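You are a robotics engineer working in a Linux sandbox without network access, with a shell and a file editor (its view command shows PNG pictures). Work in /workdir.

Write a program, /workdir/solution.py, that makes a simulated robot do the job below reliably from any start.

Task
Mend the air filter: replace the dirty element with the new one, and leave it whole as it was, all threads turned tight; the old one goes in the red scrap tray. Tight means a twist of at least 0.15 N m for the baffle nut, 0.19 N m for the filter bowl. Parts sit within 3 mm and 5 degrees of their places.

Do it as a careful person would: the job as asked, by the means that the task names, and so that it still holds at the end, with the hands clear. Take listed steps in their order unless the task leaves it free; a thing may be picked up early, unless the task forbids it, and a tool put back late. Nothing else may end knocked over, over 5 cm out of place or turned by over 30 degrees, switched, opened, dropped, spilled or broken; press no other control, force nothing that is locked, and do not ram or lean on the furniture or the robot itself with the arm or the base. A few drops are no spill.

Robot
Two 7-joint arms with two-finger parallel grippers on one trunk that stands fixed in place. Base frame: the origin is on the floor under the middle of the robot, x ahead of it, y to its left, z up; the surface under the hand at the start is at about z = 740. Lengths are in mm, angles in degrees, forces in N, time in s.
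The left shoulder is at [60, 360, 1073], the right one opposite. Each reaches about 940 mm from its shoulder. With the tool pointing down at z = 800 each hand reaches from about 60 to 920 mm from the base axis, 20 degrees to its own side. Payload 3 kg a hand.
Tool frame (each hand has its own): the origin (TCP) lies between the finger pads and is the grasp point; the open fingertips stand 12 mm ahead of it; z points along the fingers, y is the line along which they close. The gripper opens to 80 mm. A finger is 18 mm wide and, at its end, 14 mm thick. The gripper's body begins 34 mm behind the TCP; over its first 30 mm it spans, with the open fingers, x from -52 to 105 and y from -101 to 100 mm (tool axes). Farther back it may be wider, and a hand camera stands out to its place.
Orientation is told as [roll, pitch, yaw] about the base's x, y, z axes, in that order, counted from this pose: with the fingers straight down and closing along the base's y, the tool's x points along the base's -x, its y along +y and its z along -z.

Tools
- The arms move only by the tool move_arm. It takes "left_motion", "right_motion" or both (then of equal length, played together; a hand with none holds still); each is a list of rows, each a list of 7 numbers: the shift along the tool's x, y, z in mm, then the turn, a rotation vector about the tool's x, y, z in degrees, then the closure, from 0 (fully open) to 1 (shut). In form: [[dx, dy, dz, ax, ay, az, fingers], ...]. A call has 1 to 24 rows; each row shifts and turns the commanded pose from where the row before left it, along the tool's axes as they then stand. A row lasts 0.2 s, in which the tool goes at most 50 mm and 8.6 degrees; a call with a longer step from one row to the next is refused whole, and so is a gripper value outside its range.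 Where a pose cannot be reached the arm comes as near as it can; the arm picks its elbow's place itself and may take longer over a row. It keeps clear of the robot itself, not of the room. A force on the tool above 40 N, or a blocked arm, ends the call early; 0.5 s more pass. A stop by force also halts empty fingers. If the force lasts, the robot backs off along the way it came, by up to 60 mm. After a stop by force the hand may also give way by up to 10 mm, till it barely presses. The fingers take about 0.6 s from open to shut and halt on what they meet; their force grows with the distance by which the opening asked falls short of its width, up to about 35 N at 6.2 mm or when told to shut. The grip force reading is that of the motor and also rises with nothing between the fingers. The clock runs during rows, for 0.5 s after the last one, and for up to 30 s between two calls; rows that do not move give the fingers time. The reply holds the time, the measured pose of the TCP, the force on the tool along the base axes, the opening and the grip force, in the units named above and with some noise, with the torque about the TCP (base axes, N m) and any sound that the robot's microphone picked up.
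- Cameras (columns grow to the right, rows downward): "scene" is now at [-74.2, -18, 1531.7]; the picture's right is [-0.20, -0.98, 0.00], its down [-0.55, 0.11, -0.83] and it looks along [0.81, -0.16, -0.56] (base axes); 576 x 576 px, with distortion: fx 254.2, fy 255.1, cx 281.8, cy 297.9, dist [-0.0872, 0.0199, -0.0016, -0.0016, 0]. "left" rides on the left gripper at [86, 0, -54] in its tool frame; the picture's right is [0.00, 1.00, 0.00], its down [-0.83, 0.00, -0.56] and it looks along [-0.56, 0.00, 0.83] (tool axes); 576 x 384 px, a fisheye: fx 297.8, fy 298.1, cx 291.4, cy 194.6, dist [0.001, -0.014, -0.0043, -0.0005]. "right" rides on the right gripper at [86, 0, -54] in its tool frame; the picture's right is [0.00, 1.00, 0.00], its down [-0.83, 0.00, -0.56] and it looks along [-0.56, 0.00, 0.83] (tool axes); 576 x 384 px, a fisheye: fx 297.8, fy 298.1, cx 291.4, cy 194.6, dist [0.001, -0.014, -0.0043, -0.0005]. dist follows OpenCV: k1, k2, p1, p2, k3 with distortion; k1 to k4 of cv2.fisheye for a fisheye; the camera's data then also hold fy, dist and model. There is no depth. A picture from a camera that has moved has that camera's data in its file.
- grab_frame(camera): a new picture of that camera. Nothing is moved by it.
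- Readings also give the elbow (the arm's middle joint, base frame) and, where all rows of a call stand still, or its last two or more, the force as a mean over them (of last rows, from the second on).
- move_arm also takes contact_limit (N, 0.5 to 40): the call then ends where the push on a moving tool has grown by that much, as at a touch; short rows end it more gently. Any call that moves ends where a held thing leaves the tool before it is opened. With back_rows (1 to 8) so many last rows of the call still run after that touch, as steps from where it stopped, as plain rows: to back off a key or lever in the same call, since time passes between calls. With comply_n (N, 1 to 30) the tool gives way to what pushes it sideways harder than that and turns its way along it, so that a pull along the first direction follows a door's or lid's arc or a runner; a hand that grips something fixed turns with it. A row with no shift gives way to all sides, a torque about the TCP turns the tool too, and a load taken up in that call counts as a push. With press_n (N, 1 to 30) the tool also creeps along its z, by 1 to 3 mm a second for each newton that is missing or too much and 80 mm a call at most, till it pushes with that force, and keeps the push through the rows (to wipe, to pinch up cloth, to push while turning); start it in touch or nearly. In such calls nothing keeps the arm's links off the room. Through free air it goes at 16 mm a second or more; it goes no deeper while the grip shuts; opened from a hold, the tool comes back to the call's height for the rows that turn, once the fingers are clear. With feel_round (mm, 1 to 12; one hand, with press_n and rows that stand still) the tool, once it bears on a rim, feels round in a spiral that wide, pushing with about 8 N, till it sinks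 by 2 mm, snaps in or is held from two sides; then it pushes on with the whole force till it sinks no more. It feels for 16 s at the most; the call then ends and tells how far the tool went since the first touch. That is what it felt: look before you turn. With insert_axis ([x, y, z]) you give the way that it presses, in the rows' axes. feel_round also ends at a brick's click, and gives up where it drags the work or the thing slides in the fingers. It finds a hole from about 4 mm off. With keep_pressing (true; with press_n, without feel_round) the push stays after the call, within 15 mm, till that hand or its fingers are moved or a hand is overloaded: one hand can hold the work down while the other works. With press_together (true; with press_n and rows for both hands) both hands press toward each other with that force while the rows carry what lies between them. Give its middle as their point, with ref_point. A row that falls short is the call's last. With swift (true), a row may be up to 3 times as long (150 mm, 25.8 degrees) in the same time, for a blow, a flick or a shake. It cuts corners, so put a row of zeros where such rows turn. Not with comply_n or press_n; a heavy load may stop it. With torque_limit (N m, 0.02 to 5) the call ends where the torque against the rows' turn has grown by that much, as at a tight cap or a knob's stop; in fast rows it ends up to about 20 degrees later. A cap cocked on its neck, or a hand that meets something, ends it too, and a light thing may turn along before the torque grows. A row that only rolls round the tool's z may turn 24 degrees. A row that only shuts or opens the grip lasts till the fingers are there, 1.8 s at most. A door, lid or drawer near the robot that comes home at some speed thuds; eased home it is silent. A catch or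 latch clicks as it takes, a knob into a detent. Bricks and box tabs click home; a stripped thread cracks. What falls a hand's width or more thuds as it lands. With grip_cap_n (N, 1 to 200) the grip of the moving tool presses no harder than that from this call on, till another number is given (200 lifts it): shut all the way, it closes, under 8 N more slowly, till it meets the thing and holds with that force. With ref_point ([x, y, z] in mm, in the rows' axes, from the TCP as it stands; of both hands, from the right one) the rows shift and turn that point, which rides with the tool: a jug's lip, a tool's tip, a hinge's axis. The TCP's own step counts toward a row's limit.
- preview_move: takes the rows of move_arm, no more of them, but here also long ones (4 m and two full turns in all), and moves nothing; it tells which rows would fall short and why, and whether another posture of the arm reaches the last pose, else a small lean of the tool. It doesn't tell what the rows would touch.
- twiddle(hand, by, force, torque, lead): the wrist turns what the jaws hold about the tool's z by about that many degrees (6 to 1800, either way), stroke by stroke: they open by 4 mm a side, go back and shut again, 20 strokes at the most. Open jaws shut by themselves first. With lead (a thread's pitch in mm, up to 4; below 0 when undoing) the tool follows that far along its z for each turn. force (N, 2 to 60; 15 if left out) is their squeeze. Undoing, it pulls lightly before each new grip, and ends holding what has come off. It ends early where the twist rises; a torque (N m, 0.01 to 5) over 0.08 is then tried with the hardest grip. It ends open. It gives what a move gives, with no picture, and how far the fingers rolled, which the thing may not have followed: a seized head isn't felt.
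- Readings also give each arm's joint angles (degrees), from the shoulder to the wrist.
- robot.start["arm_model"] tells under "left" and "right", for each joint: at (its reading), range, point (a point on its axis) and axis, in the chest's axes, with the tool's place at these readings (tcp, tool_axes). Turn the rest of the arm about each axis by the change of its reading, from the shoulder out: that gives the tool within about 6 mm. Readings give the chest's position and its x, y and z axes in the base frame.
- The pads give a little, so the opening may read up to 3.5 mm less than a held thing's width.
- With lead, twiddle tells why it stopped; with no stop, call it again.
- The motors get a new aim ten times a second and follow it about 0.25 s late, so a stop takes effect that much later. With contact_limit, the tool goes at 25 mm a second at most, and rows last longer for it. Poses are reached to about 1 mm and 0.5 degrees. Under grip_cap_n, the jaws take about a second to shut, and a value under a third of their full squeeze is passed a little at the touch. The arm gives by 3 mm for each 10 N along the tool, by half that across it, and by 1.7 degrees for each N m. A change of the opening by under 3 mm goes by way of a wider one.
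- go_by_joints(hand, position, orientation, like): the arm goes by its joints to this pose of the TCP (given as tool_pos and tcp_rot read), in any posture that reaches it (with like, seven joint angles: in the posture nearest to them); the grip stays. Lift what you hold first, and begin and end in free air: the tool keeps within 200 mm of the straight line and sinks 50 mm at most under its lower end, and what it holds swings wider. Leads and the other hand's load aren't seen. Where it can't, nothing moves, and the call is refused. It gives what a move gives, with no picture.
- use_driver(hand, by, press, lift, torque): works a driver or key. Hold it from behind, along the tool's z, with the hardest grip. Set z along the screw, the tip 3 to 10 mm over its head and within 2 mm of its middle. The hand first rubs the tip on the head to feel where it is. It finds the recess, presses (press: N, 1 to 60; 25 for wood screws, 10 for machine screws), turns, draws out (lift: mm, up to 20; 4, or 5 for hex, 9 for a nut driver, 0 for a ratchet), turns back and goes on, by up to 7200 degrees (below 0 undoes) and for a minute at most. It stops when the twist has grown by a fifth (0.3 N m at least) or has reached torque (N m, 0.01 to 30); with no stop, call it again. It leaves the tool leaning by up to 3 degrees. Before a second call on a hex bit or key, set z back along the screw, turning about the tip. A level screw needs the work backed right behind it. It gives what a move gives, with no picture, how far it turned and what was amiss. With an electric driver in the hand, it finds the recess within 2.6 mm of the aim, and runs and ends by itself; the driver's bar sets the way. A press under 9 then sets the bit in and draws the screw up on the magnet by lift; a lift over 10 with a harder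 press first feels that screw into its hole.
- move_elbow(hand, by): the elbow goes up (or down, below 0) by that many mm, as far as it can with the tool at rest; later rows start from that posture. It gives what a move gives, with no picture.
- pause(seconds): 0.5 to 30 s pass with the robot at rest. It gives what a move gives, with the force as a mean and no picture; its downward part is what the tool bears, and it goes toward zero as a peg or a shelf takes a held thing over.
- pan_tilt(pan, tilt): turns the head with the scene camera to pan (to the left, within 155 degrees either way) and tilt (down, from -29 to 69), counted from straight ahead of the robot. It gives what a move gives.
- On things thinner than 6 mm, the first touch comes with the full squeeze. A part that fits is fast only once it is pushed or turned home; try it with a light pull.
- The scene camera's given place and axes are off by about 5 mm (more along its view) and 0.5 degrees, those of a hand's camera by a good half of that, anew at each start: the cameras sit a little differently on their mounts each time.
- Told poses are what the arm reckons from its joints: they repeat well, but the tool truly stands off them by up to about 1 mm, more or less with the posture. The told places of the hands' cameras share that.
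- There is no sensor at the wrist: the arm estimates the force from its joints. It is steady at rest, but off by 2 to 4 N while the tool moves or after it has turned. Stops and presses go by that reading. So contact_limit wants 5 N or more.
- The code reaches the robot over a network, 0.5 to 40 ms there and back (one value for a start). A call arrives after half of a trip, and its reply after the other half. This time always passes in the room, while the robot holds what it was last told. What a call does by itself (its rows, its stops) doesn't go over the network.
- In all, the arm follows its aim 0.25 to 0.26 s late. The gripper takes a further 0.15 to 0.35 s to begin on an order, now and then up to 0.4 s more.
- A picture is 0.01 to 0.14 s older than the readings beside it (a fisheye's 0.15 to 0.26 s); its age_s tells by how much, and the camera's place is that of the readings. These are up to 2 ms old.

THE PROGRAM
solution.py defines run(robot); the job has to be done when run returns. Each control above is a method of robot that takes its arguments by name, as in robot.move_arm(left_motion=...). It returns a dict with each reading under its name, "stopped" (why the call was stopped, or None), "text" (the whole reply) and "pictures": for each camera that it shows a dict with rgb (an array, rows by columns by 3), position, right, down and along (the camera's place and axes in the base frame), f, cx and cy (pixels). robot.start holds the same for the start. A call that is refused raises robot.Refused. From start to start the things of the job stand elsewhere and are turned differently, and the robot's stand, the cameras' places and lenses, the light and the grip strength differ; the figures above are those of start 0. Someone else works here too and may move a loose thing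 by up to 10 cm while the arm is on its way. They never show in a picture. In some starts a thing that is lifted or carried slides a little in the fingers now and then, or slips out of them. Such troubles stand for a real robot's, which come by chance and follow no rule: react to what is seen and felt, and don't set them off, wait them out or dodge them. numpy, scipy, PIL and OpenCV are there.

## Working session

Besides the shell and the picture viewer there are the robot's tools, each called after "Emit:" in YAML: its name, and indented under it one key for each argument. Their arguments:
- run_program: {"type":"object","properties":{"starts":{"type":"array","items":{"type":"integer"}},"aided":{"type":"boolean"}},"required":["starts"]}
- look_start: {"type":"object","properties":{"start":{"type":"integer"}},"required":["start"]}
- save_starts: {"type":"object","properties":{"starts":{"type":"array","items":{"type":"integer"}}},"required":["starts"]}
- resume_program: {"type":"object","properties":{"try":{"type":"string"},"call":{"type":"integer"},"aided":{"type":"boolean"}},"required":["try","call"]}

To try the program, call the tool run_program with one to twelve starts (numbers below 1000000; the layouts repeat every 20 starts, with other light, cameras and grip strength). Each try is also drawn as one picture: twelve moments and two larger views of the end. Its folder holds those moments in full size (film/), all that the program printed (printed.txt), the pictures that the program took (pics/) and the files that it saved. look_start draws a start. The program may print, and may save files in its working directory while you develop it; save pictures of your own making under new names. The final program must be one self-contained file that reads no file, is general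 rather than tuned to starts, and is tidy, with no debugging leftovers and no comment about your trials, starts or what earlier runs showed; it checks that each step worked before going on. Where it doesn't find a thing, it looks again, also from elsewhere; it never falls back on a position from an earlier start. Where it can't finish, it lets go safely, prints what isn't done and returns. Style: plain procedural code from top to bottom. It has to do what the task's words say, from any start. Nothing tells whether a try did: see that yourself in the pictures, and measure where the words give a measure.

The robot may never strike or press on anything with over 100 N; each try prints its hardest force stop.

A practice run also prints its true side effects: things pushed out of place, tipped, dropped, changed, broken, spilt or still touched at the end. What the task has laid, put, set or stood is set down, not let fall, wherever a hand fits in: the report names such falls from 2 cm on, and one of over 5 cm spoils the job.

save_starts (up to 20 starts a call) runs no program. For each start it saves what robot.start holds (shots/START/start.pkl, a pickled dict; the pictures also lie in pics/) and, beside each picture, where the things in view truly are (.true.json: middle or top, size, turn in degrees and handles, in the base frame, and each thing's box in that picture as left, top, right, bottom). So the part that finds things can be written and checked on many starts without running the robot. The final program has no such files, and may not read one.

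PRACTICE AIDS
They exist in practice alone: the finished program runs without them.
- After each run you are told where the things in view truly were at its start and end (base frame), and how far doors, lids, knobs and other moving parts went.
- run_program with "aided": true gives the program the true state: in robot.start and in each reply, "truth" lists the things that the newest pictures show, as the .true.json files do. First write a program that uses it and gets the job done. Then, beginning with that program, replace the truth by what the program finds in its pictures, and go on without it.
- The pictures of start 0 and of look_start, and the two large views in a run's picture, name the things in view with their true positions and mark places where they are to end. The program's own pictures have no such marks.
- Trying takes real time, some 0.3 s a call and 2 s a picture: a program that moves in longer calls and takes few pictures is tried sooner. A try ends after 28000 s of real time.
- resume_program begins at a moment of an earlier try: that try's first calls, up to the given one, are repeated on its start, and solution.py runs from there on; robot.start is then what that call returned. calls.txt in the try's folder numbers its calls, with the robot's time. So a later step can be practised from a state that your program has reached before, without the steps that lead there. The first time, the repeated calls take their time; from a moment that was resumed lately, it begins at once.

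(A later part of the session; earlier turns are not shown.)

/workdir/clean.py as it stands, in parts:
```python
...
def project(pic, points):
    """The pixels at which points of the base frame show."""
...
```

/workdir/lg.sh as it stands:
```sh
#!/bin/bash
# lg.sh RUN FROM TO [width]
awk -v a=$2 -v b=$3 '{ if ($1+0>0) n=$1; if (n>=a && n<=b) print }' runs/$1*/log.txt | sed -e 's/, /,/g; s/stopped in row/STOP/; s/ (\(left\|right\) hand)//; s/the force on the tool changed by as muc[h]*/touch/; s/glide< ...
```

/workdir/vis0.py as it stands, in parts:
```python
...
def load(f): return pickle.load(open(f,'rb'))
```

```bash
cd /workdir && ./lg.sh 027_start7 55 116 200; echo; ./lg.sh 027_start44 55 130 200
```

```text
56 pic look<gob [603.3  60.5  -0.2] [415.1 270.3 740.   90.   41.3]
57 69.6 r fing<let_go [415.0,270.3,915.0] [0.5,0.1,41.1] F [-1.7,-1.1,-2.3] Tz -0.1 w 51.9 j7 11.9 ('new',416,268,753,133,90) (603,60,-90) 
58 70.3 r let_go [414.9,270.5,915.2] [-0.2,0.0,41.1] F [-1.9,-0.7,-3.4] Tz -0.19 w 51.9 j7 12.4 ('new',416,268,753,133,90) (603,60,-90) 
59 72.0 r travel<lfa [395.4,225.0,1028.9] [-0.3,-0.1,-0.4] F [-1.6,-0.6,-1.0] Tz -0.25 w 51.9 j7 52.7 ('new',416,268,753,133,90) (603,60,-90) 
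61 pic look<lfa<search<find [603.3  60.5  -0.2] [415.1 270.3 740.   90.   41.3]
62 73.9 r travel<lfa [395.3,262.0,1030.5] [0.0,-0.1,0.0] F [-1.3,0.1,-3.0] Tz -0.27 w 51.9 j7 53.6 ('new',416,268,753,133,90) (603,60,-90) ['right hand out of reach,approached as far as the arm can: r
64 pic look<lfa<search<find [603.3  60.5  -0.2] [415.1 270.3 740.   90.   41.3]
65 76.9 r travel<gob [395.2,261.9,1029.1] [0.1,-0.1,0.5] F [-0.6,0.5,-1.8] Tz -0.16 w 55.9 j7 53.2 ('new',416,268,753,133,90) (603,60,-90) ['right hand out of reach,approached as far as the arm can: r
67 pic look<gob [603.3  60.5  -0.2] [415.4 270.4 740.   90.   39.6]
68 80.2 r gob [415.8,268.9,809.6] [0.0,0.1,40.3] F [-1.5,0.1,-1.5] Tz -0.13 w 55.9 j7 12.1 ('new',416,268,753,133,90) (603,60,-90) 
69 82.3 r feel_down<gob [416.1,270.8,771.2] [0.0,0.1,40.3] F [-0.5,-0.3,-1.1] Tz 0.08 w 55.9 j7 11.2 ('new',416,268,753,133,90) (603,60,-90) 
70 84.0 r feel_down<gob [415.4,270.1,754.8] [0.0,0.1,40.3] F [1.1,-1.0,0.4] Tz -0.02 w 55.9 j7 11.2 ('new',416,268,753,133,90) (603,60,-90) 
71 85.4 r fing<gob [415.4,270.2,754.9] [0.0,0.1,40.3] F [1.4,-0.9,0.7] Tz 0.04 w 24.6 j7 11.2 ('new',415,270,753,130,90) (603,60,-90) 
72 87.9 r lift [414.7,270.1,897.8] [0.0,0.1,40.3] F [1.4,-0.4,-1.1] Tz -0.17 w 24.6 j7 13.2 ('new',414,270,896,130,90) (603,60,-90) 
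73 91.8 r travel<set_down [383.8,-59.9,897.1] [0.0,-0.3,0.1] F [1.9,0.9,2.7] Tz -0.15 w 24.6 j7 43.1 ('new',383,-60,895,90,91) (603,60,-90) 
74 92.9 r set_down<stand_up [383.9,-59.0,799.8] [0.1,-0.1,0.1] F [0.7,-0.5,0.8] Tz -0.06 w 24.6 j7 23.9 ('new',383,-59,798,90,90) (603,60,-90) 
75 95.0 r feel_down<set_down [383.5,-59.2,763.7] [0.0,-0.1,0.2] F [0.0,1.1,-1.9] Tz 0.1 w 24.6 j7 18.9 ('new',383,-59,762,90,90) (603,60,-90) 
76 96.5 r feel_down<set_down [383.2,-59.7,754.7] [0.0,-0.1,0.2] F [0.3,-0.4,1.6] Tz -0.15 w 24.6 j7 17.8 ('new',382,-59,753,90,90) (603,60,-90) ['STOP 5: touch']
77 97.6 r fing<let_go<set_down [383.2,-59.7,754.7] [0.1,-0.1,0.2] F [0.5,-0.3,1.6] Tz -0.14 w 51.7 j7 17.8 ('new',382,-60,753,90,90) (603,60,-90) 
78 100.2 r let_go<set_down [382.5,-59.6,914.7] [0.1,0.3,0.1] F [-0.4,1.7,0.4] Tz -0.16 w 51.7 j7 44.8 ('new',382,-60,753,90,90) (603,60,-90) 
79 101.0 r travel<stand_up [371.0,-59.5,914.5] [0.1,-0.3,0.2] F [-0.4,-1.3,1.4] Tz -0.11 w 51.7 j7 47.7 ('new',382,-60,753,90,90) (603,60,-90) 
80 102.1 r stand_up [369.7,-60.5,820.2] [0.1,-19.8,-0.2] F [1.8,-0.9,1.7] Tz -0.11 w 51.7 j7 88.8 ('new',382,-60,753,90,90) (603,60,-90) 
81 104.6 r feel_down<stand_up [370.8,-59.4,771.1] [0.0,-19.8,0.0] F [-0.5,-0.6,0.6] Tz 0.04 w 51.7 j7 90.4 ('new',382,-60,753,90,90) (603,60,-90) 
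82 106.3 r feel_down<stand_up [369.9,-59.3,756.7] [-0.3,-20.1,0.1] F [2.1,-0.6,0.8] Tz 0.03 w 51.7 j7 91.1 ('new',382,-60,753,90,90) (603,60,-90) 
83 107.9 r fing<stand_up [369.8,-59.3,756.7] [-0.3,-20.1,0.1] F [2.0,-0.8,0.3] Tz 0.06 w 24.9 j7 91.1 ('new',382,-59,753,89,90) (603,60,-90) 
84 109.1 r stand_up [369.7,-59.2,800.7] [0.1,-0.1,0.2] F [-1.4,-0.1,1.8] Tz -0.01 w 24.9 j7 54.2 ('new',380,-59,793,86,70) (603,60,-90) 
85 111.4 r roll_to<stand_up [370.7,-59.2,800.8] [-0.3,0.0,154.8] F [-2.4,2.3,-1.0] Tz 0.1 w 24.9 j7 -80.1 ('new',361,-55,793,-119,70) (603,60,-90) 
86 114.1 r stand_up [370.4,-60.7,801.3] [0.2,54.9,154.8] F [-2.3,3.5,-2.1] Tz -0.26 w 24.9 j7 -18.6 ('new',371,-61,788,-125,15) (603,60,-90) 
87 116.1 r feel_down<stand_up [370.1,-60.2,773.9] [0.3,54.9,155.3] F [-0.5,-2.4,-0.9] Tz 0.35 w 24.9 j7 -15.6 ('new',371,-61,761,-125,15) (603,60,-90) ['STOP 8: touch']
88 118.4 r fing<stand_up [370.5,-59.3,773.8] [0.2,55.2,155.3] F [-0.8,-3.5,-0.2] Tz 0.37 w 80.1 j7 -15.6 ('new',361,-56,758,-125,0) (603,60,-90) 
89 120.9 r stand_up [369.4,-59.8,915.3] [0.3,55.1,155.3] F [-0.1,-3.6,-1.0] Tz 0.29 w 80.1 j7 -35.2 ('new',361,-56,758,-125,0) (603,60,-90) 
90 122.8 r stand_up [371.3,-59.0,915.3] [-0.1,0.1,155.6] F [-1.5,-1.1,0.1] Tz 0.23 w 80.1 j7 -112.7 ('new',361,-56,758,-125,0) (603,60,-90) 
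91 124.1 r fing<let_go [371.2,-59.0,915.1] [-0.1,0.1,155.5] F [-0.8,-0.3,0.1] Tz 0.18 w 51.9 j7 -112.6 ('new',361,-56,758,-125,0) (603,60,-90) 
92 124.8 r let_go [371.2,-59.0,915.2] [-0.1,0.1,155.5] F [-0.8,-0.1,0.2] Tz 0.15 w 51.9 j7 -112.6 ('new',361,-56,758,-125,0) (603,60,-90) 
93 126.7 r roll_to<travel<lfa [370.9,-59.1,915.2] [0.1,0.2,-0.4] F [1.6,-3.0,0.9] Tz 0.06 w 51.9 j7 42.2 ('new',361,-56,758,-125,0) (603,60,-90) 
94 128.0 r travel<lfa [351.1,-104.4,1029.5] [0.0,-0.1,0.5] F [2.9,-1.5,2.3] Tz -0.03 w 51.9 j7 33.8 ('new',361,-56,758,-125,0) (603,60,-90) 
96 pic look<lfa<search [603.3  60.5  -0.2] [371.2 -59.  740.    0.    0. ]
97 130.2 r travel<lfa [351.5,-13.7,1029.8] [-0.2,0.0,-0.1] F [2.1,-4.0,0.8] Tz 0.16 w 51.9 j7 44.6 ('new',361,-56,758,-125,0) (603,60,-90) 
99 pic look<lfa<search [603.3  60.5  -0.2] [371.2 -59.  740.    0.    0. ]
100 134.0 r travel<gob [361.7,-55.6,914.6] [0.0,0.0,0.0] F [0.7,-3.9,2.7] Tz 0.1 w 56.1 j7 42.8 ('new',361,-56,758,-125,0) (603,60,-90) 
102 pic look<gob [603.3  60.5  -0.2] [361.4 -55.7 740.    0.  -23.2]
103 136.6 r gob [361.4,-55.8,821.1] [-0.1,0.0,0.0] F [2.3,-2.1,1.4] Tz 0.08 w 56.1 j7 54.3 ('new',361,-56,758,-125,0) (603,60,-90) 
105 pic look<gob [603.3  60.5  -0.2] [361.4 -55.7 740.    0.  -23.2]
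106 139.0 r gob [361.7,-55.5,810.6] [0.0,0.0,-0.1] F [3.0,-3.0,0.7] Tz 0.08 w 56.1 j7 55.9 ('new',361,-56,758,-125,0) (603,60,-90) 
107 140.7 r feel_down<gob [360.9,-55.5,783.4] [0.0,0.0,-0.1] F [-1.6,-1.1,0.2] Tz 0.15 w 56.1 j7 59.6 ('new',361,-56,758,-125,0) (603,60,-90) 
108 142.4 r feel_down<gob [361.3,-55.4,767.5] [0.0,0.0,0.0] F [1.3,1.3,0.1] Tz -0.09 w 56.1 j7 61.2 ('new',361,-56,758,-125,0) (603,60,-90) 
109 144.0 r fing<gob [361.2,-55.4,767.5] [0.0,0.0,0.0] F [1.4,1.1,-0.2] Tz -0.02 w 25.5 j7 61.2 ('new',361,-55,758,-125,0) (603,60,-90) 
110 146.3 r lift [360.9,-55.3,898.4] [-0.1,0.0,0.0] F [1.1,0.8,-0.6] Tz -0.3 w 25.5 j7 44.2 ('new',361,-55,889,-125,0) (603,60,-90) 
111 148.2 r travel<set_down [464.1,-0.2,897.2] [0.2,-0.2,-0.1] F [2.1,2.1,1.7] Tz -0.15 w 25.5 j7 47.5 ('new',464,0,888,-125,0) (603,60,-90) 
112 149.3 r set_down<put_on_bench [462.5,0.9,813.7] [0.2,0.0,-0.1] F [0.4,1.6,1.3] Tz -0.08 w 25.5 j7 52.4 ('new',463,1,804,-125,0) (603,60,-90) 
113 151.4 r feel_down<set_down [463.6,-0.4,776.0] [0.1,0.0,-0.1] F [0.1,-1.7,-0.6] Tz -0.1 w 25.5 j7 54.0 ('new',464,0,767,-125,0) (603,60,-90) 
114 153.0 r feel_down<set_down [463.4,1.4,767.4] [-0.4,0.0,-0.1] F [-1.6,2.3,-0.2] Tz -0.09 w 25.5 j7 54.8 ('new',463,1,758,-125,0) (603,60,-90) ['STOP 5: touch']
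115 154.1 r fing<let_go<set_down [463.2,0.6,767.3] [-0.4,0.0,-0.1] F [-1.5,2.8,0.2] Tz -0.03 w 52.6 j7 54.7 ('new',463,0,758,-125,0) (603,60,-90) 
116 155.8 r let_go<set_down [463.6,0.1,914.6] [0.3,0.3,-0.1] F [-0.8,-1.8,1.0] Tz -0.05 w 52.6 j7 46.1 ('new',463,0,758,-125,0) (603,60,-90) 

55 65.7 r roll_to<travel<lfa [435.3,100.5,915.2] [0.1,0.0,-0.3] F [3.8,5.2,-1.4] Tz 0.0 w 52.0 j7 59.1 ('new',438,100,753,-6,90) (603,-40,-90) 
56 67.0 r travel<lfa [414.3,56.8,1029.2] [0.2,-0.1,0.3] F [3.5,5.8,-1.1] Tz 0.0 w 52.0 j7 50.3 ('new',438,100,753,-6,90) (603,-40,-90) 
58 pic look<lfa<search<find [603.6 -38.9   0.4] [435.  101.2 745.   90.   83.6]
59 69.1 r travel<lfa [415.7,145.8,1029.5] [-0.1,0.1,0.2] F [3.5,6.9,-0.4] Tz -0.03 w 52.0 j7 60.3 ('new',438,100,753,-6,90) (603,-40,-90) 
61 pic look<lfa<search<find [603.6 -38.9   0.4] [435.  101.2 745.   90.   83.6]
62 73.3 r roll_to<travel<gob [415.3,145.3,1030.1] [-0.3,-0.1,84.5] F [0.3,1.6,-0.2] Tz -0.07 w 56.2 j7 -20.8 ('new',438,100,753,-6,90) (603,-40,-90) 
63 74.6 r travel<gob [434.2,101.3,914.8] [-0.1,0.0,84.0] F [-1.7,0.7,1.4] Tz -0.05 w 56.2 j7 -20.3 ('new',438,100,753,-6,90) (603,-40,-90) 
65 pic look<gob [603.6 -38.9   0.4] [435.  101.2 745.   90.   84.4]
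66 77.3 r gob [435.6,100.6,816.8] [0.0,-0.2,85.0] F [-0.7,1.2,0.7] Tz 0.04 w 56.2 j7 -16.0 ('new',438,100,753,-6,90) (603,-40,-90) 
67 79.8 r feel_down<gob [437.2,98.8,768.9] [0.1,0.2,84.9] F [-0.3,-1.2,-0.8] Tz -0.04 w 56.2 j7 -13.8 ('new',438,100,753,-6,90) (603,-40,-90) 
68 81.3 r feel_down<gob [435.8,99.0,755.5] [0.1,0.3,85.0] F [-0.3,1.0,0.6] Tz -0.06 w 56.2 j7 -13.1 ('new',438,100,753,-6,90) (603,-40,-90) 
69 83.3 r fing<gob [435.8,99.2,755.6] [0.1,-0.1,85.0] F [-0.9,1.7,0.2] Tz -0.04 w 24.8 j7 -13.1 ('new',436,100,753,-3,91) (603,-40,-90) 
70 85.8 r lift [435.8,98.4,897.2] [0.1,-0.1,85.0] F [-0.9,0.6,0.1] Tz -0.03 w 24.8 j7 -20.9 ('new',436,99,893,-6,89) (603,-40,-90) 
71 87.1 r roll_to<travel<set_down [436.2,99.2,897.6] [-0.2,-0.2,0.9] F [4.5,4.6,-1.1] Tz -0.01 w 24.8 j7 57.5 ('new',438,98,893,-90,89) (603,-40,-90) 
72 90.4 r travel<set_down [380.0,-158.2,896.9] [0.0,0.1,-0.5] F [3.3,6.1,0.0] Tz -0.03 w 24.8 j7 29.3 ('new',381,-159,894,-91,90) (603,-40,-90) 
73 91.5 r set_down<stand_up [382.6,-158.3,800.4] [0.1,0.0,-0.5] F [4.1,5.8,-0.1] Tz 0.0 w 24.8 j7 39.5 ('new',384,-159,797,-91,90) (603,-40,-90) 
74 93.6 r feel_down<set_down [384.3,-159.3,764.3] [0.1,0.0,-0.5] F [0.0,-0.1,0.2] Tz 0.12 w 24.8 j7 43.1 ('new',386,-160,761,-91,90) (603,-40,-90) 
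75 95.1 r feel_down<set_down [384.0,-159.6,756.3] [0.1,0.0,-0.5] F [-1.1,-1.0,0.8] Tz -0.22 w 24.8 j7 43.5 ('new',385,-161,753,-91,90) (603,-40,-90) ['STOP 5: touch']
76 96.2 r fing<let_go<set_down [384.0,-159.6,756.3] [0.1,0.0,-0.5] F [-0.8,-0.7,-0.1] Tz -0.22 w 51.8 j7 43.5 ('new',385,-162,753,-91,90) (603,-40,-90) 
77 98.1 r let_go<set_down [383.8,-158.9,915.4] [-0.3,-0.1,-0.5] F [-0.1,0.2,0.2] Tz -0.08 w 51.8 j7 28.9 ('new',385,-162,753,-91,90) (603,-40,-90) 
78 98.8 r travel<stand_up [371.0,-158.5,914.5] [0.2,-0.2,0.0] F [0.2,-0.6,-0.1] Tz -0.18 w 51.8 j7 28.2 ('new',385,-162,753,-91,90) (603,-40,-90) 
79 100.8 r stand_up [370.3,-159.6,820.5] [-0.3,-19.7,-0.2] F [1.6,-1.1,0.0] Tz -0.11 w 51.8 j7 118.1 ('new',385,-162,753,-91,90) (603,-40,-90) 
80 103.3 r feel_down<stand_up [370.4,-158.0,770.5] [-0.1,-20.0,-0.2] F [0.6,1.1,0.2] Tz 0.09 w 51.8 j7 118.4 ('new',385,-162,753,-91,90) (603,-40,-90) 
81 104.8 r feel_down<stand_up [369.7,-159.4,756.0] [-0.1,-20.0,-0.2] F [-0.1,-0.8,1.1] Tz 0.08 w 51.8 j7 118.9 ('new',385,-162,753,-91,90) (603,-40,-90) 
82 106.4 r fing<stand_up [369.8,-159.3,756.1] [0.3,-20.0,-0.3] F [-0.6,0.3,0.1] Tz 0.0 w 25.0 j7 118.8 ('new',386,-160,753,-92,89) (603,-40,-90) 
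83 107.5 r stand_up [371.1,-158.8,800.8] [0.0,-0.2,-0.2] F [-2.4,0.6,-1.6] Tz -0.12 w 25.0 j7 86.0 ('new',385,-160,791,-128,65) (603,-40,-90) 
84 109.5 r roll_to<stand_up [370.5,-159.2,800.8] [0.0,0.0,154.4] F [-9.3,-6.2,0.2] Tz -0.05 w 25.0 j7 -67.4 ('new',358,-154,791,27,65) (603,-40,-90) 
85 111.4 r stand_up [371.6,-159.4,801.0] [-0.4,55.2,154.4] F [-8.1,-4.5,-0.2] Tz 0.48 w 25.0 j7 -18.4 ('new',371,-160,784,4,10) (603,-40,-90) 
86 113.3 r feel_down<stand_up [370.2,-159.4,776.6] [-0.2,55.0,154.6] F [0.5,0.3,1.9] Tz 0.04 w 25.0 j7 -16.5 ('new',370,-160,760,4,10) (603,-40,-90) ['STOP 7: touch']
87 114.9 r fing<stand_up [370.5,-159.0,776.7] [0.1,55.1,154.8] F [0.3,0.9,0.6] Tz -0.07 w 79.9 j7 -16.6 ('new',367,-158,758,5,0) (603,-40,-90) 
88 118.1 r stand_up [370.5,-158.3,914.9] [0.2,55.0,155.0] F [1.8,-0.8,-0.1] Tz -0.09 w 79.9 j7 -34.9 ('new',367,-158,758,5,0) (603,-40,-90) 
89 120.1 r stand_up [370.3,-158.9,914.0] [0.0,0.0,155.0] F [0.8,-3.6,0.6] Tz -0.01 w 79.9 j7 -121.6 ('new',367,-158,758,5,0) (603,-40,-90) 
90 121.2 r fing<let_go [370.1,-159.3,913.9] [0.0,0.0,155.0] F [0.8,-3.5,1.0] Tz -0.03 w 52.0 j7 -121.7 ('new',367,-158,758,5,0) (603,-40,-90) 
91 121.9 r let_go [370.1,-159.3,915.5] [0.0,0.0,155.0] F [0.5,-3.2,0.3] Tz -0.17 w 52.0 j7 -121.7 ('new',367,-158,758,5,0) (603,-40,-90) 
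92 123.8 r roll_to<travel<lfa [370.2,-159.6,915.4] [-0.1,0.0,-0.3] F [6.1,3.6,-0.2] Tz 0.04 w 52.0 j7 26.1 ('new',367,-158,758,5,0) (603,-40,-90) 
93 125.1 r travel<lfa [350.8,-204.2,1029.9] [0.0,-0.1,0.2] F [7.1,4.1,-0.5] Tz 0.01 w 52.0 j7 19.5 ('new',367,-158,758,5,0) (603,-40,-90) 
95 pic look<lfa<search [603.6 -38.9   0.4] [ 370.1 -159.3  740.     0.     0. ]
96 127.2 r travel<lfa [349.4,-114.0,1030.4] [-0.3,0.1,0.2] F [6.9,3.4,-0.4] Tz 0.12 w 52.0 j7 29.8 ('new',367,-158,758,5,0) (603,-40,-90) 
98 pic look<lfa<search [603.6 -38.9   0.4] [ 370.1 -159.3  740.     0.     0. ]
99 130.1 r travel<gob [367.7,-157.8,914.9] [0.2,0.2,-0.2] F [6.5,3.8,1.2] Tz 0.03 w 56.0 j7 25.6 ('new',367,-158,758,5,0) (603,-40,-90) 
101 pic look<gob [603.6 -38.9   0.4] [ 367.7 -157.4  740.     0.   -22.6]
102 132.5 r gob [367.8,-157.3,820.4] [-0.1,0.0,-0.2] F [5.3,3.7,1.0] Tz 0.0 w 56.0 j7 40.0 ('new',367,-158,758,5,0) (603,-40,-90) 
104 pic look<gob [603.6 -38.9   0.4] [ 367.7 -157.4  740.     0.   -22.6]
105 134.8 r gob [366.3,-156.8,811.2] [0.0,-0.1,-0.2] F [6.2,4.8,1.0] Tz 0.07 w 56.0 j7 43.1 ('new',367,-158,758,5,0) (603,-40,-90) 
106 136.5 r feel_down<gob [367.2,-157.5,783.5] [0.0,0.0,0.2] F [-0.8,-0.3,-0.9] Tz 0.02 w 56.0 j7 49.7 ('new',367,-158,758,5,0) (603,-40,-90) 
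107 138.2 r feel_down<gob [366.9,-157.2,767.8] [0.0,0.0,0.2] F [0.0,-0.2,-0.2] Tz -0.16 w 56.0 j7 52.5 ('new',367,-158,758,5,0) (603,-40,-90) 
108 140.0 r fing<gob [367.0,-156.7,767.8] [0.1,0.5,0.3] F [0.6,-0.7,-0.4] Tz -0.17 w 25.4 j7 51.5 ('new',367,-158,758,5,0) (603,-40,-90) 
109 142.2 r lift [365.8,-157.0,870.3] [0.2,-0.4,0.3] F [0.8,-1.1,-0.7] Tz -0.15 w 0.0 j7 27.7 ('new',363,-116,753,7,90) (603,-40,-90) ['STOP 9: the held thing left the tool; the comma']
110 143.3 r fing<let_go [366.4,-157.1,869.7] [0.2,-0.4,0.3] F [1.1,-0.5,-0.2] Tz -0.09 w 51.8 j7 27.8 ('new',363,-116,753,7,90) (603,-40,-90) 
111 144.2 r let_go [365.4,-157.6,914.8] [0.2,-0.3,0.2] F [0.7,-0.6,-1.0] Tz -0.07 w 51.8 j7 24.2 ('new',363,-116,753,7,90) (603,-40,-90) 
112 145.5 r travel<lfa [346.4,-202.1,1030.8] [0.5,0.0,0.3] F [0.7,-0.6,-0.4] Tz -0.26 w 51.8 j7 17.7 ('new',363,-116,753,7,90) (603,-40,-90) 
114 pic look<lfa<search [603.6 -38.9   0.4] [ 365.4 -157.6  740.     0.     0. ]
115 147.6 r travel<lfa [345.7,-112.8,1029.8] [-0.3,0.2,-0.3] F [0.9,-1.0,1.3] Tz -0.1 w 51.8 j7 28.9 ('new',363,-116,753,7,90) (603,-40,-90) 
117 pic look<lfa<search [603.6 -38.9   0.4] [ 365.4 -157.6  740.     0.     0. ]
118 151.6 r roll_to<travel<gob [345.8,-112.9,1029.4] [-0.2,0.0,-83.3] F [4.3,4.4,-2.0] Tz -0.05 w 56.0 j7 102.5 ('new',363,-116,753,7,90) (603,-40,-90) 
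119 152.7 r travel<gob [362.0,-115.4,915.5] [0.1,0.0,-83.0] F [5.1,3.9,-0.6] Tz -0.04 w 56.0 j7 105.1 ('new',363,-116,753,7,90) (603,-40,-90) 
121 pic look<gob [603.6 -38.9   0.4] [ 362.5 -115.2  740.    90.    96.7]
122 156.2 r gob [362.2,-115.3,811.0] [0.2,-0.3,-80.4] F [6.6,4.0,-0.4] Tz 0.05 w 56.0 j7 75.4 ('new',363,-116,753,7,90) (603,-40,-90) 
123 158.5 r feel_down<gob [362.5,-115.3,769.6] [-0.3,0.0,-80.4] F [-2.3,0.1,-0.4] Tz -0.14 w 56.0 j7 67.6 ('new',363,-116,753,7,90) (603,-40,-90) 
124 160.1 r feel_down<gob [362.0,-115.1,755.0] [0.2,0.1,-80.4] F [2.5,-0.3,-0.1] Tz -0.01 w 56.0 j7 64.4 ('new',363,-116,753,7,90) (603,-40,-90) 
125 161.7 r fing<gob [361.9,-115.1,754.9] [0.2,0.1,-80.4] F [2.7,-0.5,-0.1] Tz 0.0 w 25.0 j7 64.4 ('new',362,-115,753,11,89) (603,-40,-90) 
126 164.2 r lift [362.1,-115.9,898.3] [0.2,0.1,-80.4] F [1.9,0.2,-0.2] Tz -0.12 w 25.0 j7 84.8 ('new',362,-115,897,11,89) (603,-40,-90) 
127 167.4 r roll_to<travel<set_down [362.2,-115.8,898.5] [-0.2,0.0,179.9] F [-9.5,-11.5,1.1] Tz -0.06 w 24.7 j7 -149.2 ('new',363,-116,895,-90,90) (603,-40,-90) 
128 168.6 r travel<set_down [383.0,-159.2,897.5] [0.2,-0.3,180.0] F [-10.2,-10.8,1.6] Tz -0.06 w 24.7 j7 -155.6 ('new',384,-160,894,-90,90) (603,-40,-90) 
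129 169.7 r set_down<stand_up [383.9,-157.8,801.0] [0.1,0.1,179.9] F [-10.0,-12.0,2.8] Tz 0.09 w 24.7 j7 -131.1 ('new',385,-159,798,-90,90) (603,-40,-90) 
130 171.8 r feel_down<set_down [384.7,-159.3,763.9] [0.1,0.1,179.9] F [0.1,1.5,-0.8] Tz -0.13 w 24.7 j7 -122.3 ('new',385,-160,761,-90,90) (603,-40,-90) 
```

```bash
cd /workdir && ./lg.sh 027_start44 131 208 170 | awk 'NR%1==0' | cut -c1-175; python ev.py 027
```

```text
131 173.2 r feel_down<set_down [383.4,-159.3,756.2] [0.1,0.0,179.9] F [-0.3,-0.8,0.3] Tz 0.08 w 24.7 j7 -120.7 ('new',384,-160,753,-90,90) (603,-40,-90) ['STOP 4: touch']
132 174.3 r fing<let_go<set_down [383.4,-159.3,756.2] [0.1,0.0,179.9] F [-0.6,-0.7,0.2] Tz 0.08 w 51.7 j7 -120.7 ('new',384,-153,753,-90,90) (603,-40,-90) 
133 176.2 r let_go<set_down [384.3,-159.8,915.1] [-0.4,0.2,179.9] F [-0.5,-0.5,-0.5] Tz 0.0 w 51.7 j7 -159.8 ('new',384,-153,753,-90,90) (603,-40,-90) 
134 178.3 r roll_to<travel<stand_up [383.6,-159.3,914.4] [0.1,-0.2,-0.2] F [5.4,6.3,-1.7] Tz 0.04 w 51.7 j7 2.3 ('new',384,-153,753,-90,90) (603,-40,-90) 
135 179.0 r travel<stand_up [371.1,-159.3,915.5] [0.2,0.1,0.2] F [7.5,6.9,-1.0] Tz 0.14 w 51.7 j7 1.8 ('new',384,-153,753,-90,90) (603,-40,-90) 
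   MOVED new element [384.0,-153.0,753.0] [446.0,-133.0,753.0]
136 180.5 r stand_up [370.2,-158.8,820.3] [-0.2,-20.2,0.4] F [8.1,6.2,-0.2] Tz -0.04 w 51.7 j7 20.3 ('new',446,-133,753,138,90) (603,-40,-90) 
137 183.0 r feel_down<stand_up [369.4,-158.9,770.6] [-0.1,-19.7,0.3] F [-1.0,-1.0,0.4] Tz 0.02 w 51.7 j7 40.9 ('new',446,-133,753,138,90) (603,-40,-90) 
138 184.5 r feel_down<stand_up [371.2,-159.1,756.5] [0.3,-20.2,0.2] F [-1.2,1.0,-2.1] Tz 0.01 w 51.7 j7 51.1 ('new',446,-133,753,138,90) (603,-40,-90) 
139 185.8 r fing<stand_up [371.2,-159.1,756.5] [0.3,-20.2,0.2] F [-1.1,0.8,-2.2] Tz 0.03 w 0.0 j7 51.1 ('new',446,-133,753,138,90) (603,-40,-90) 
140 187.2 r stand_up [370.0,-159.1,801.2] [-0.3,0.1,0.6] F [-1.6,2.7,-1.4] Tz -0.17 w 0.0 j7 20.6 ('new',446,-133,753,138,90) (603,-40,-90) 
141 189.2 r roll_to<stand_up [370.1,-158.4,801.3] [0.0,0.1,155.3] F [-7.0,-5.1,-0.2] Tz -0.07 w 0.0 j7 -132.7 ('new',446,-133,753,138,90) (603,-40,-90) 
142 191.1 r stand_up [371.4,-159.5,800.5] [-0.1,54.8,154.9] F [-7.7,-3.1,-0.9] Tz 0.53 w 0.0 j7 -76.5 ('new',446,-133,753,138,90) (603,-40,-90) 
143 193.2 r feel_down<stand_up [369.4,-159.1,764.8] [0.2,54.8,155.1] F [-0.7,-0.2,0.4] Tz -0.06 w 0.0 j7 -72.4 ('new',446,-133,753,138,90) (603,-40,-90) 
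144 194.8 r feel_down<stand_up [371.1,-159.7,756.1] [0.1,54.6,155.1] F [0.5,-0.6,1.1] Tz -0.01 w 0.0 j7 -71.5 ('new',446,-133,753,138,90) (603,-40,-90) ['STOP 5: touch']
145 196.1 r fing<stand_up [370.8,-158.9,756.5] [-0.1,54.9,155.0] F [0.4,0.9,0.0] Tz -0.14 w 79.9 j7 -71.3 ('new',446,-133,753,138,90) (603,-40,-90) 
146 198.8 r stand_up [370.5,-158.8,914.7] [0.0,55.0,154.7] F [0.6,0.9,-0.2] Tz -0.21 w 79.9 j7 -89.4 ('new',446,-133,753,138,90) (603,-40,-90) 
147 200.7 r stand_up [370.1,-158.4,914.7] [-0.1,-0.1,154.8] F [0.0,-2.2,0.3] Tz -0.05 w 79.9 j7 -135.6 ('new',446,-133,753,138,90) (603,-40,-90) 
148 201.8 r fing<let_go [370.1,-158.5,914.6] [-0.2,0.3,154.8] F [0.4,-2.3,0.4] Tz -0.03 w 52.0 j7 -135.4 ('new',446,-133,753,138,90) (603,-40,-90) 
149 202.5 r let_go [370.5,-158.0,915.7] [0.4,-0.1,154.8] F [-0.5,-2.1,0.6] Tz -0.09 w 52.0 j7 -135.0 ('new',446,-133,753,138,90) (603,-40,-90) 
150 204.5 r roll_to<travel<lfa [370.8,-158.4,915.3] [-0.2,0.1,0.0] F [7.2,4.0,-0.9] Tz 0.0 w 52.0 j7 3.2 ('new',446,-133,753,138,90) (603,-40,-90) 
151 205.8 r travel<lfa [350.2,-202.5,1029.8] [-0.1,0.0,0.2] F [5.8,5.1,-2.2] Tz -0.01 w 52.0 j7 -1.2 ('new',446,-133,753,138,90) (603,-40,-90) 
153 pic look<lfa<search [603.6 -38.9   0.4] [ 370.5 -158.   740.     0.     0. ]
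154 208.0 r travel<lfa [351.4,-113.4,1030.3] [0.0,0.1,-0.4] F [5.5,4.6,-1.5] Tz -0.03 w 52.0 j7 9.2 ('new',446,-133,753,138,90) (603,-40,-90) 
156 pic look<lfa<search [603.6 -38.9   0.4] [ 370.5 -158.   740.     0.     0. ]
157 212.3 r travel<gob [446.7,-130.3,915.5] [0.2,0.1,49.3] F [4.5,1.9,0.2] Tz -0.17 w 56.0 j7 -25.1 ('new',446,-133,753,138,90) (603,-40,-90) 
159 pic look<gob [603.6 -38.9   0.4] [ 446.5 -130.4  740.    90.    49.1]
160 215.2 r gob [445.4,-131.7,810.6] [-0.1,-0.1,50.1] F [4.1,2.3,-0.5] Tz -0.08 w 56.0 j7 11.1 ('new',446,-133,753,138,90) (603,-40,-90) 
161 217.5 r feel_down<gob [446.0,-131.0,770.6] [-0.1,-0.1,50.1] F [0.6,-0.2,0.5] Tz 0.06 w 56.0 j7 17.8 ('new',446,-133,753,138,90) (603,-40,-90) 
162 219.2 r feel_down<gob [446.4,-131.7,754.8] [-0.1,-0.1,50.1] F [-2.1,-0.8,-0.1] Tz -0.16 w 56.0 j7 20.2 ('new',446,-133,753,138,90) (603,-40,-90) 
163 220.8 r fing<gob [446.2,-131.0,755.0] [0.1,0.4,50.2] F [-1.8,0.4,-0.3] Tz -0.23 w 25.0 j7 19.4 ('new',445,-133,753,141,90) (603,-40,-90) 
164 223.4 r lift [446.4,-131.2,897.6] [-0.1,0.2,50.1] F [-2.1,-0.6,-2.1] Tz -0.13 w 25.0 j7 -11.9 ('new',445,-133,896,141,90) (603,-40,-90) 
165 225.3 r travel<set_down [383.4,-158.7,897.7] [0.2,-0.1,0.1] F [1.9,2.1,-1.2] Tz -0.08 w 25.0 j7 4.7 ('new',381,-159,896,91,90) (603,-40,-90) 
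166 226.6 r set_down<stand_up [383.7,-159.1,800.2] [0.2,-0.2,-0.3] F [1.1,2.3,-1.6] Tz 0.17 w 24.8 j7 -6.6 ('new',381,-160,798,90,90) (603,-40,-90) 
167 228.8 r feel_down<set_down [383.5,-159.1,763.6] [0.1,-0.1,-0.3] F [0.7,1.2,0.1] Tz -0.13 w 24.8 j7 -17.1 ('new',381,-160,762,90,90) (603,-40,-90) 
168 230.4 r feel_down<set_down [383.2,-159.1,754.8] [-0.3,0.0,-0.2] F [-0.2,-1.7,0.6] Tz -0.13 w 24.8 j7 -18.3 ('new',381,-160,753,90,90) (603,-40,-90) ['STOP 5: touch']
169 231.5 r fing<let_go<set_down [383.2,-159.1,754.8] [-0.3,0.0,-0.2] F [-0.2,-1.3,0.4] Tz -0.14 w 51.8 j7 -18.3 ('new',381,-155,753,90,90) (603,-40,-90) 
170 233.5 r let_go<set_down [383.8,-159.3,914.7] [0.0,0.1,-0.2] F [-0.4,-0.1,1.2] Tz -0.04 w 51.8 j7 4.6 ('new',381,-155,753,90,90) (603,-40,-90) 
171 234.3 r travel<stand_up [370.7,-159.3,915.7] [0.0,0.0,0.2] F [-0.6,-0.8,-0.4] Tz -0.15 w 51.8 j7 3.9 ('new',381,-155,753,90,90) (603,-40,-90) 
172 235.8 r stand_up [371.0,-158.3,820.1] [0.0,-20.0,0.2] F [0.9,-0.7,1.8] Tz 0.22 w 51.8 j7 21.2 ('new',381,-155,753,90,90) (603,-40,-90) 
173 238.3 r feel_down<stand_up [370.6,-159.5,771.0] [0.2,-19.9,0.2] F [0.3,-0.8,-1.1] Tz -0.26 w 51.8 j7 44.9 ('new',381,-155,753,90,90) (603,-40,-90) 
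174 240.0 r feel_down<stand_up [370.4,-159.0,755.8] [0.0,-20.3,0.1] F [-0.5,2.6,0.9] Tz 0.0 w 51.8 j7 51.8 ('new',381,-155,753,90,90) (603,-40,-90) 
175 241.3 r fing<stand_up [370.5,-159.1,755.7] [0.0,-20.3,0.1] F [-0.3,2.3,0.4] Tz -0.05 w 25.0 j7 51.8 ('new',381,-160,754,91,90) (603,-40,-90) 
176 243.0 r stand_up [370.3,-159.1,801.5] [0.1,0.3,0.2] F [-0.9,1.3,-0.5] Tz 0.04 w 25.0 j7 18.5 ('new',379,-160,795,95,111) (603,-40,-90) 
177 245.4 r roll_to<stand_up [370.5,-158.8,801.0] [0.1,0.1,154.8] F [-7.7,-4.7,0.6] Tz 0.19 w 25.0 j7 -132.2 ('new',361,-156,795,-111,110) (603,-40,-90) 
178 247.3 r stand_up [370.7,-158.8,801.0] [0.0,54.8,154.5] F [-6.3,-2.7,0.7] Tz 0.69 w 25.0 j7 -76.2 ('new',370,-160,790,-105,165) (603,-40,-90) 
179 249.5 r feel_down<stand_up [370.4,-159.6,771.8] [0.1,54.8,154.5] F [-0.3,-1.0,1.9] Tz -0.16 w 25.0 j7 -72.7 ('new',370,-160,761,-105,165) (603,-40,-90) ['STOP 8: touc
180 250.8 r fing<stand_up [370.5,-159.0,771.3] [0.2,54.8,155.0] F [-1.2,-1.0,0.4] Tz -0.11 w 79.7 j7 -72.8 ('new',361,-155,758,-105,180) (603,-40,-90) 
181 253.3 r stand_up [370.0,-159.1,915.3] [0.0,54.9,155.0] F [-0.9,-0.8,-1.2] Tz -0.16 w 79.7 j7 -87.9 ('new',361,-155,758,-105,180) (603,-40,-90) 
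182 255.2 r stand_up [370.7,-158.0,914.8] [-0.2,0.2,155.1] F [-1.4,-3.0,0.9] Tz -0.1 w 79.7 j7 -135.0 ('new',361,-155,758,-105,180) (603,-40,-90) 
183 256.3 r fing<let_go [370.8,-158.0,914.7] [-0.2,0.2,155.1] F [-1.8,-3.3,1.3] Tz -0.12 w 51.8 j7 -135.0 ('new',361,-155,758,-105,180) (603,-40,-90) 
184 257.0 r let_go [370.8,-158.0,914.8] [-0.2,0.2,155.1] F [-1.8,-3.6,1.4] Tz -0.12 w 51.8 j7 -135.0 ('new',361,-155,758,-105,180) (603,-40,-90) 
185 258.9 r roll_to<travel<lfa [371.1,-158.6,914.7] [0.0,0.2,-0.8] F [4.5,4.1,-1.1] Tz -0.11 w 51.8 j7 4.0 ('new',361,-155,758,-105,180) (603,-40,-90) 
186 260.2 r travel<lfa [350.3,-202.4,1031.0] [-0.2,-0.2,0.4] F [3.9,4.2,-1.7] Tz -0.31 w 51.8 j7 -1.2 ('new',361,-155,758,-105,180) (603,-40,-90) 
188 pic look<lfa<search [603.6 -38.9   0.4] [ 370.8 -158.   740.     0.     0. ]
189 262.4 r travel<lfa [350.5,-112.7,1029.7] [-0.2,-0.1,0.3] F [4.4,3.3,-1.6] Tz -0.19 w 51.8 j7 9.0 ('new',361,-155,758,-105,180) (603,-40,-90) 
191 pic look<lfa<search [603.6 -38.9   0.4] [ 370.8 -158.   740.     0.     0. ]
192 265.4 r travel<gob [361.6,-154.8,914.7] [0.0,0.1,-0.1] F [4.6,4.1,-0.2] Tz -0.16 w 55.8 j7 2.5 ('new',361,-155,758,-105,180) (603,-40,-90) 
194 pic look<gob [603.6 -38.9   0.4] [ 361.4 -154.5  740.     0.    34.7]
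195 267.8 r gob [361.7,-154.1,821.4] [0.0,0.1,-0.2] F [4.7,3.6,-0.3] Tz -0.25 w 55.8 j7 -1.2 ('new',361,-155,758,-105,180) (603,-40,-90) 
197 pic look<gob [603.6 -38.9   0.4] [ 361.4 -154.5  740.     0.    34.7]
198 270.1 r gob [361.2,-154.3,811.4] [0.1,0.0,0.3] F [3.9,3.3,-1.9] Tz -0.31 w 55.8 j7 -4.6 ('new',361,-155,758,-105,180) (603,-40,-90) 
199 271.8 r feel_down<gob [360.7,-154.1,782.6] [0.1,0.0,0.3] F [0.4,0.7,1.4] Tz 0.12 w 55.8 j7 -13.4 ('new',361,-155,758,-105,180) (603,-40,-90) 
200 273.3 r feel_down<gob [361.4,-154.8,768.2] [0.1,0.0,0.3] F [0.5,-0.9,0.6] Tz -0.13 w 55.8 j7 -17.7 ('new',361,-155,758,-105,180) (603,-40,-90) 
201 274.4 r fing<gob [361.5,-154.9,768.1] [0.1,0.0,0.3] F [0.4,-1.0,0.4] Tz -0.14 w 25.4 j7 -17.7 ('new',361,-156,758,-105,180) (603,-40,-90) 
202 276.7 r lift [361.8,-153.4,897.9] [-0.3,0.0,0.2] F [0.1,-0.6,-1.2] Tz -0.11 w 25.4 j7 3.9 ('new',362,-154,888,-105,180) (603,-40,-90) 
203 278.4 r travel<set_down [464.5,-99.9,897.9] [0.0,0.0,-0.2] F [-0.4,-0.3,-0.4] Tz -0.07 w 25.4 j7 9.1 ('new',464,-101,888,-105,180) (603,-40,-90) 
204 279.7 r set_down<put_on_bench [462.3,-98.7,812.7] [0.0,0.0,-0.2] F [-0.4,0.2,-1.1] Tz -0.01 w 25.4 j7 -1.9 ('new',462,-100,803,-105,180) (603,-40,-90) 
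205 281.8 r feel_down<set_down [464.2,-99.0,776.4] [0.0,0.0,-0.3] F [0.0,0.0,0.8] Tz -0.02 w 25.4 j7 -6.5 ('new',464,-100,766,-105,180) (603,-40,-90) 
206 283.3 r feel_down<set_down [464.4,-98.6,767.9] [0.0,0.0,-0.2] F [-0.6,0.4,0.4] Tz 0.11 w 25.4 j7 -7.6 ('new',464,-99,758,-105,180) (603,-40,-90) ['STOP 5: touch']
207 284.2 r fing<let_go<set_down [464.4,-98.6,767.9] [0.0,0.0,-0.2] F [-0.2,0.5,0.2] Tz 0.09 w 52.4 j7 -7.6   
208 285.9 r let_go<set_down [463.3,-98.6,914.5] [0.0,0.0,-0.2] F [-0.3,-1.5,0.0] Tz -0.15 w 52.4 j7 10.7   
== runs/027_start12
1:head [753, 110, -90] glide<travel<stand | 4:+++search | 34:HAND l | 39:STOP glide<lay new 645,204,757,-35,76 | 45:+search | 71:STOP glide<feel_down<stand_up new 498,190,761,106,15 | 80:+search
== runs/027_start44
1:head [603, -40, -90] glide<travel<stand | 4:+++search | 33:HAND r | 38:STOP glide<lay new 438,99,757,-22,75 | 45:+++search | 86:STOP glide<feel_down<stand_up new 370,-160,760,4,10 | 95:+search | 109:SLIP lift new 363,-116,753,7,90 | 114:+search | 135:MOVED newel [384,-153,753][446,-133,753] | 144:STOP glide<feel_down<stand_up new 446,-133,753,138,90 | 153:+search | 179:STOP glide<feel_down<stand_up new 370,-160,761,-105,165 | 188:+search
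== runs/027_start7
1:head [603, 60, -90] glide<travel<stand | 4:+++++search | 39:HAND r | 44:STOP glide<lay new 416,268,758,130,71 | 50:+++search | 87:STOP glide<feel_down<stand_up new 371,-61,761,-125,15 | 96:+search
```

View /workdir/runs/027_start44/film.png

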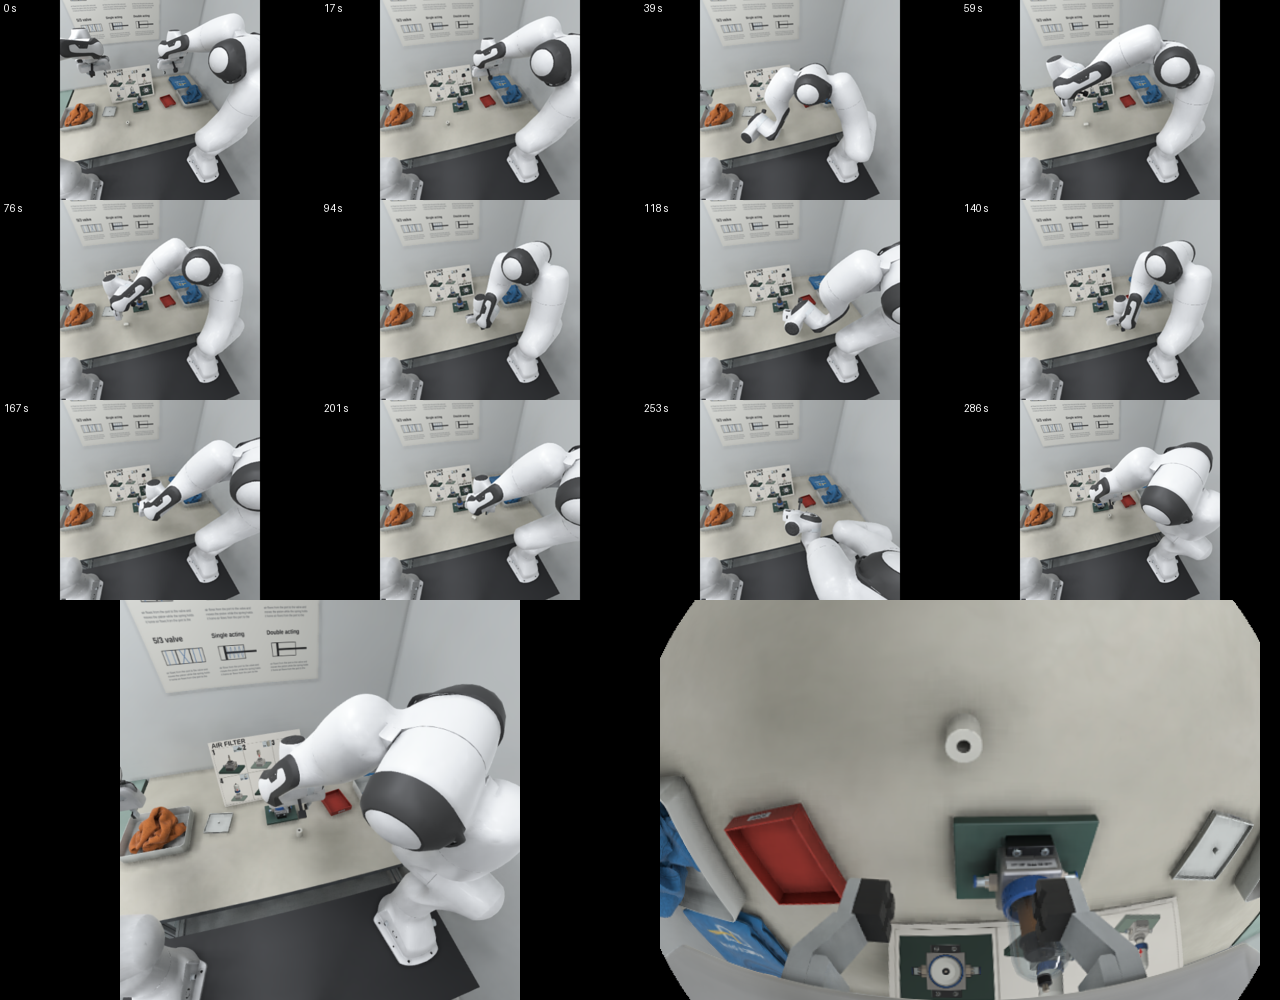

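```bash
cd /workdir && ls runs/027_start44/snap_* | tail -22 && python - <<'E'
import pickle,glob,numpy as np,cv2
from clean import *
ims=[]
for n in ('104','197'):
    s=pickle.load(open(glob.glob(f'runs/027_start44/snap_{n}*')[0],'rb'))
    p=s['pic']; c=np.array(s['truth']['new element']['centre'])
    u,v=project(dict(p,position=np.array(p['position'])),c).astype(int)
    ims.append(cv2.resize(p['rgb'][max(0,v-80):v+80,u-80:u+80],None,fx=3,fy=3,interpolation=cv2.INTER_CUBIC))
cv2.imwrite('/tmp/a.png',np.hstack(ims)[...,::-1])
E
```

```text
runs/027_start44/snap_024_calibrate_.pkl
runs/027_start44/snap_028_calibrate_.pkl
runs/027_start44/snap_045_look_from_above_new.pkl
runs/027_start44/snap_048_look_from_above_new.pkl
runs/027_start44/snap_052_grip_on_bench_new.pkl
runs/027_start44/snap_058_look_from_above_new.pkl
runs/027_start44/snap_061_look_from_above_new.pkl
runs/027_start44/snap_065_grip_on_bench_new.pkl
runs/027_start44/snap_095_look_from_above_new.pkl
runs/027_start44/snap_098_look_from_above_new.pkl
runs/027_start44/snap_101_grip_on_bench_new.pkl
runs/027_start44/snap_104_grip_on_bench_new.pkl
runs/027_start44/snap_114_look_from_above_new.pkl
runs/027_start44/snap_117_look_from_above_new.pkl
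runs/027_start44/snap_121_grip_on_bench_new.pkl
runs/027_start44/snap_153_look_from_above_new.pkl
runs/027_start44/snap_156_look_from_above_new.pkl
runs/027_start44/snap_159_grip_on_bench_new.pkl
runs/027_start44/snap_188_look_from_above_new.pkl
runs/027_start44/snap_191_look_from_above_new.pkl
runs/027_start44/snap_194_grip_on_bench_new.pkl
runs/027_start44/snap_197_grip_on_bench_new.pkl
```

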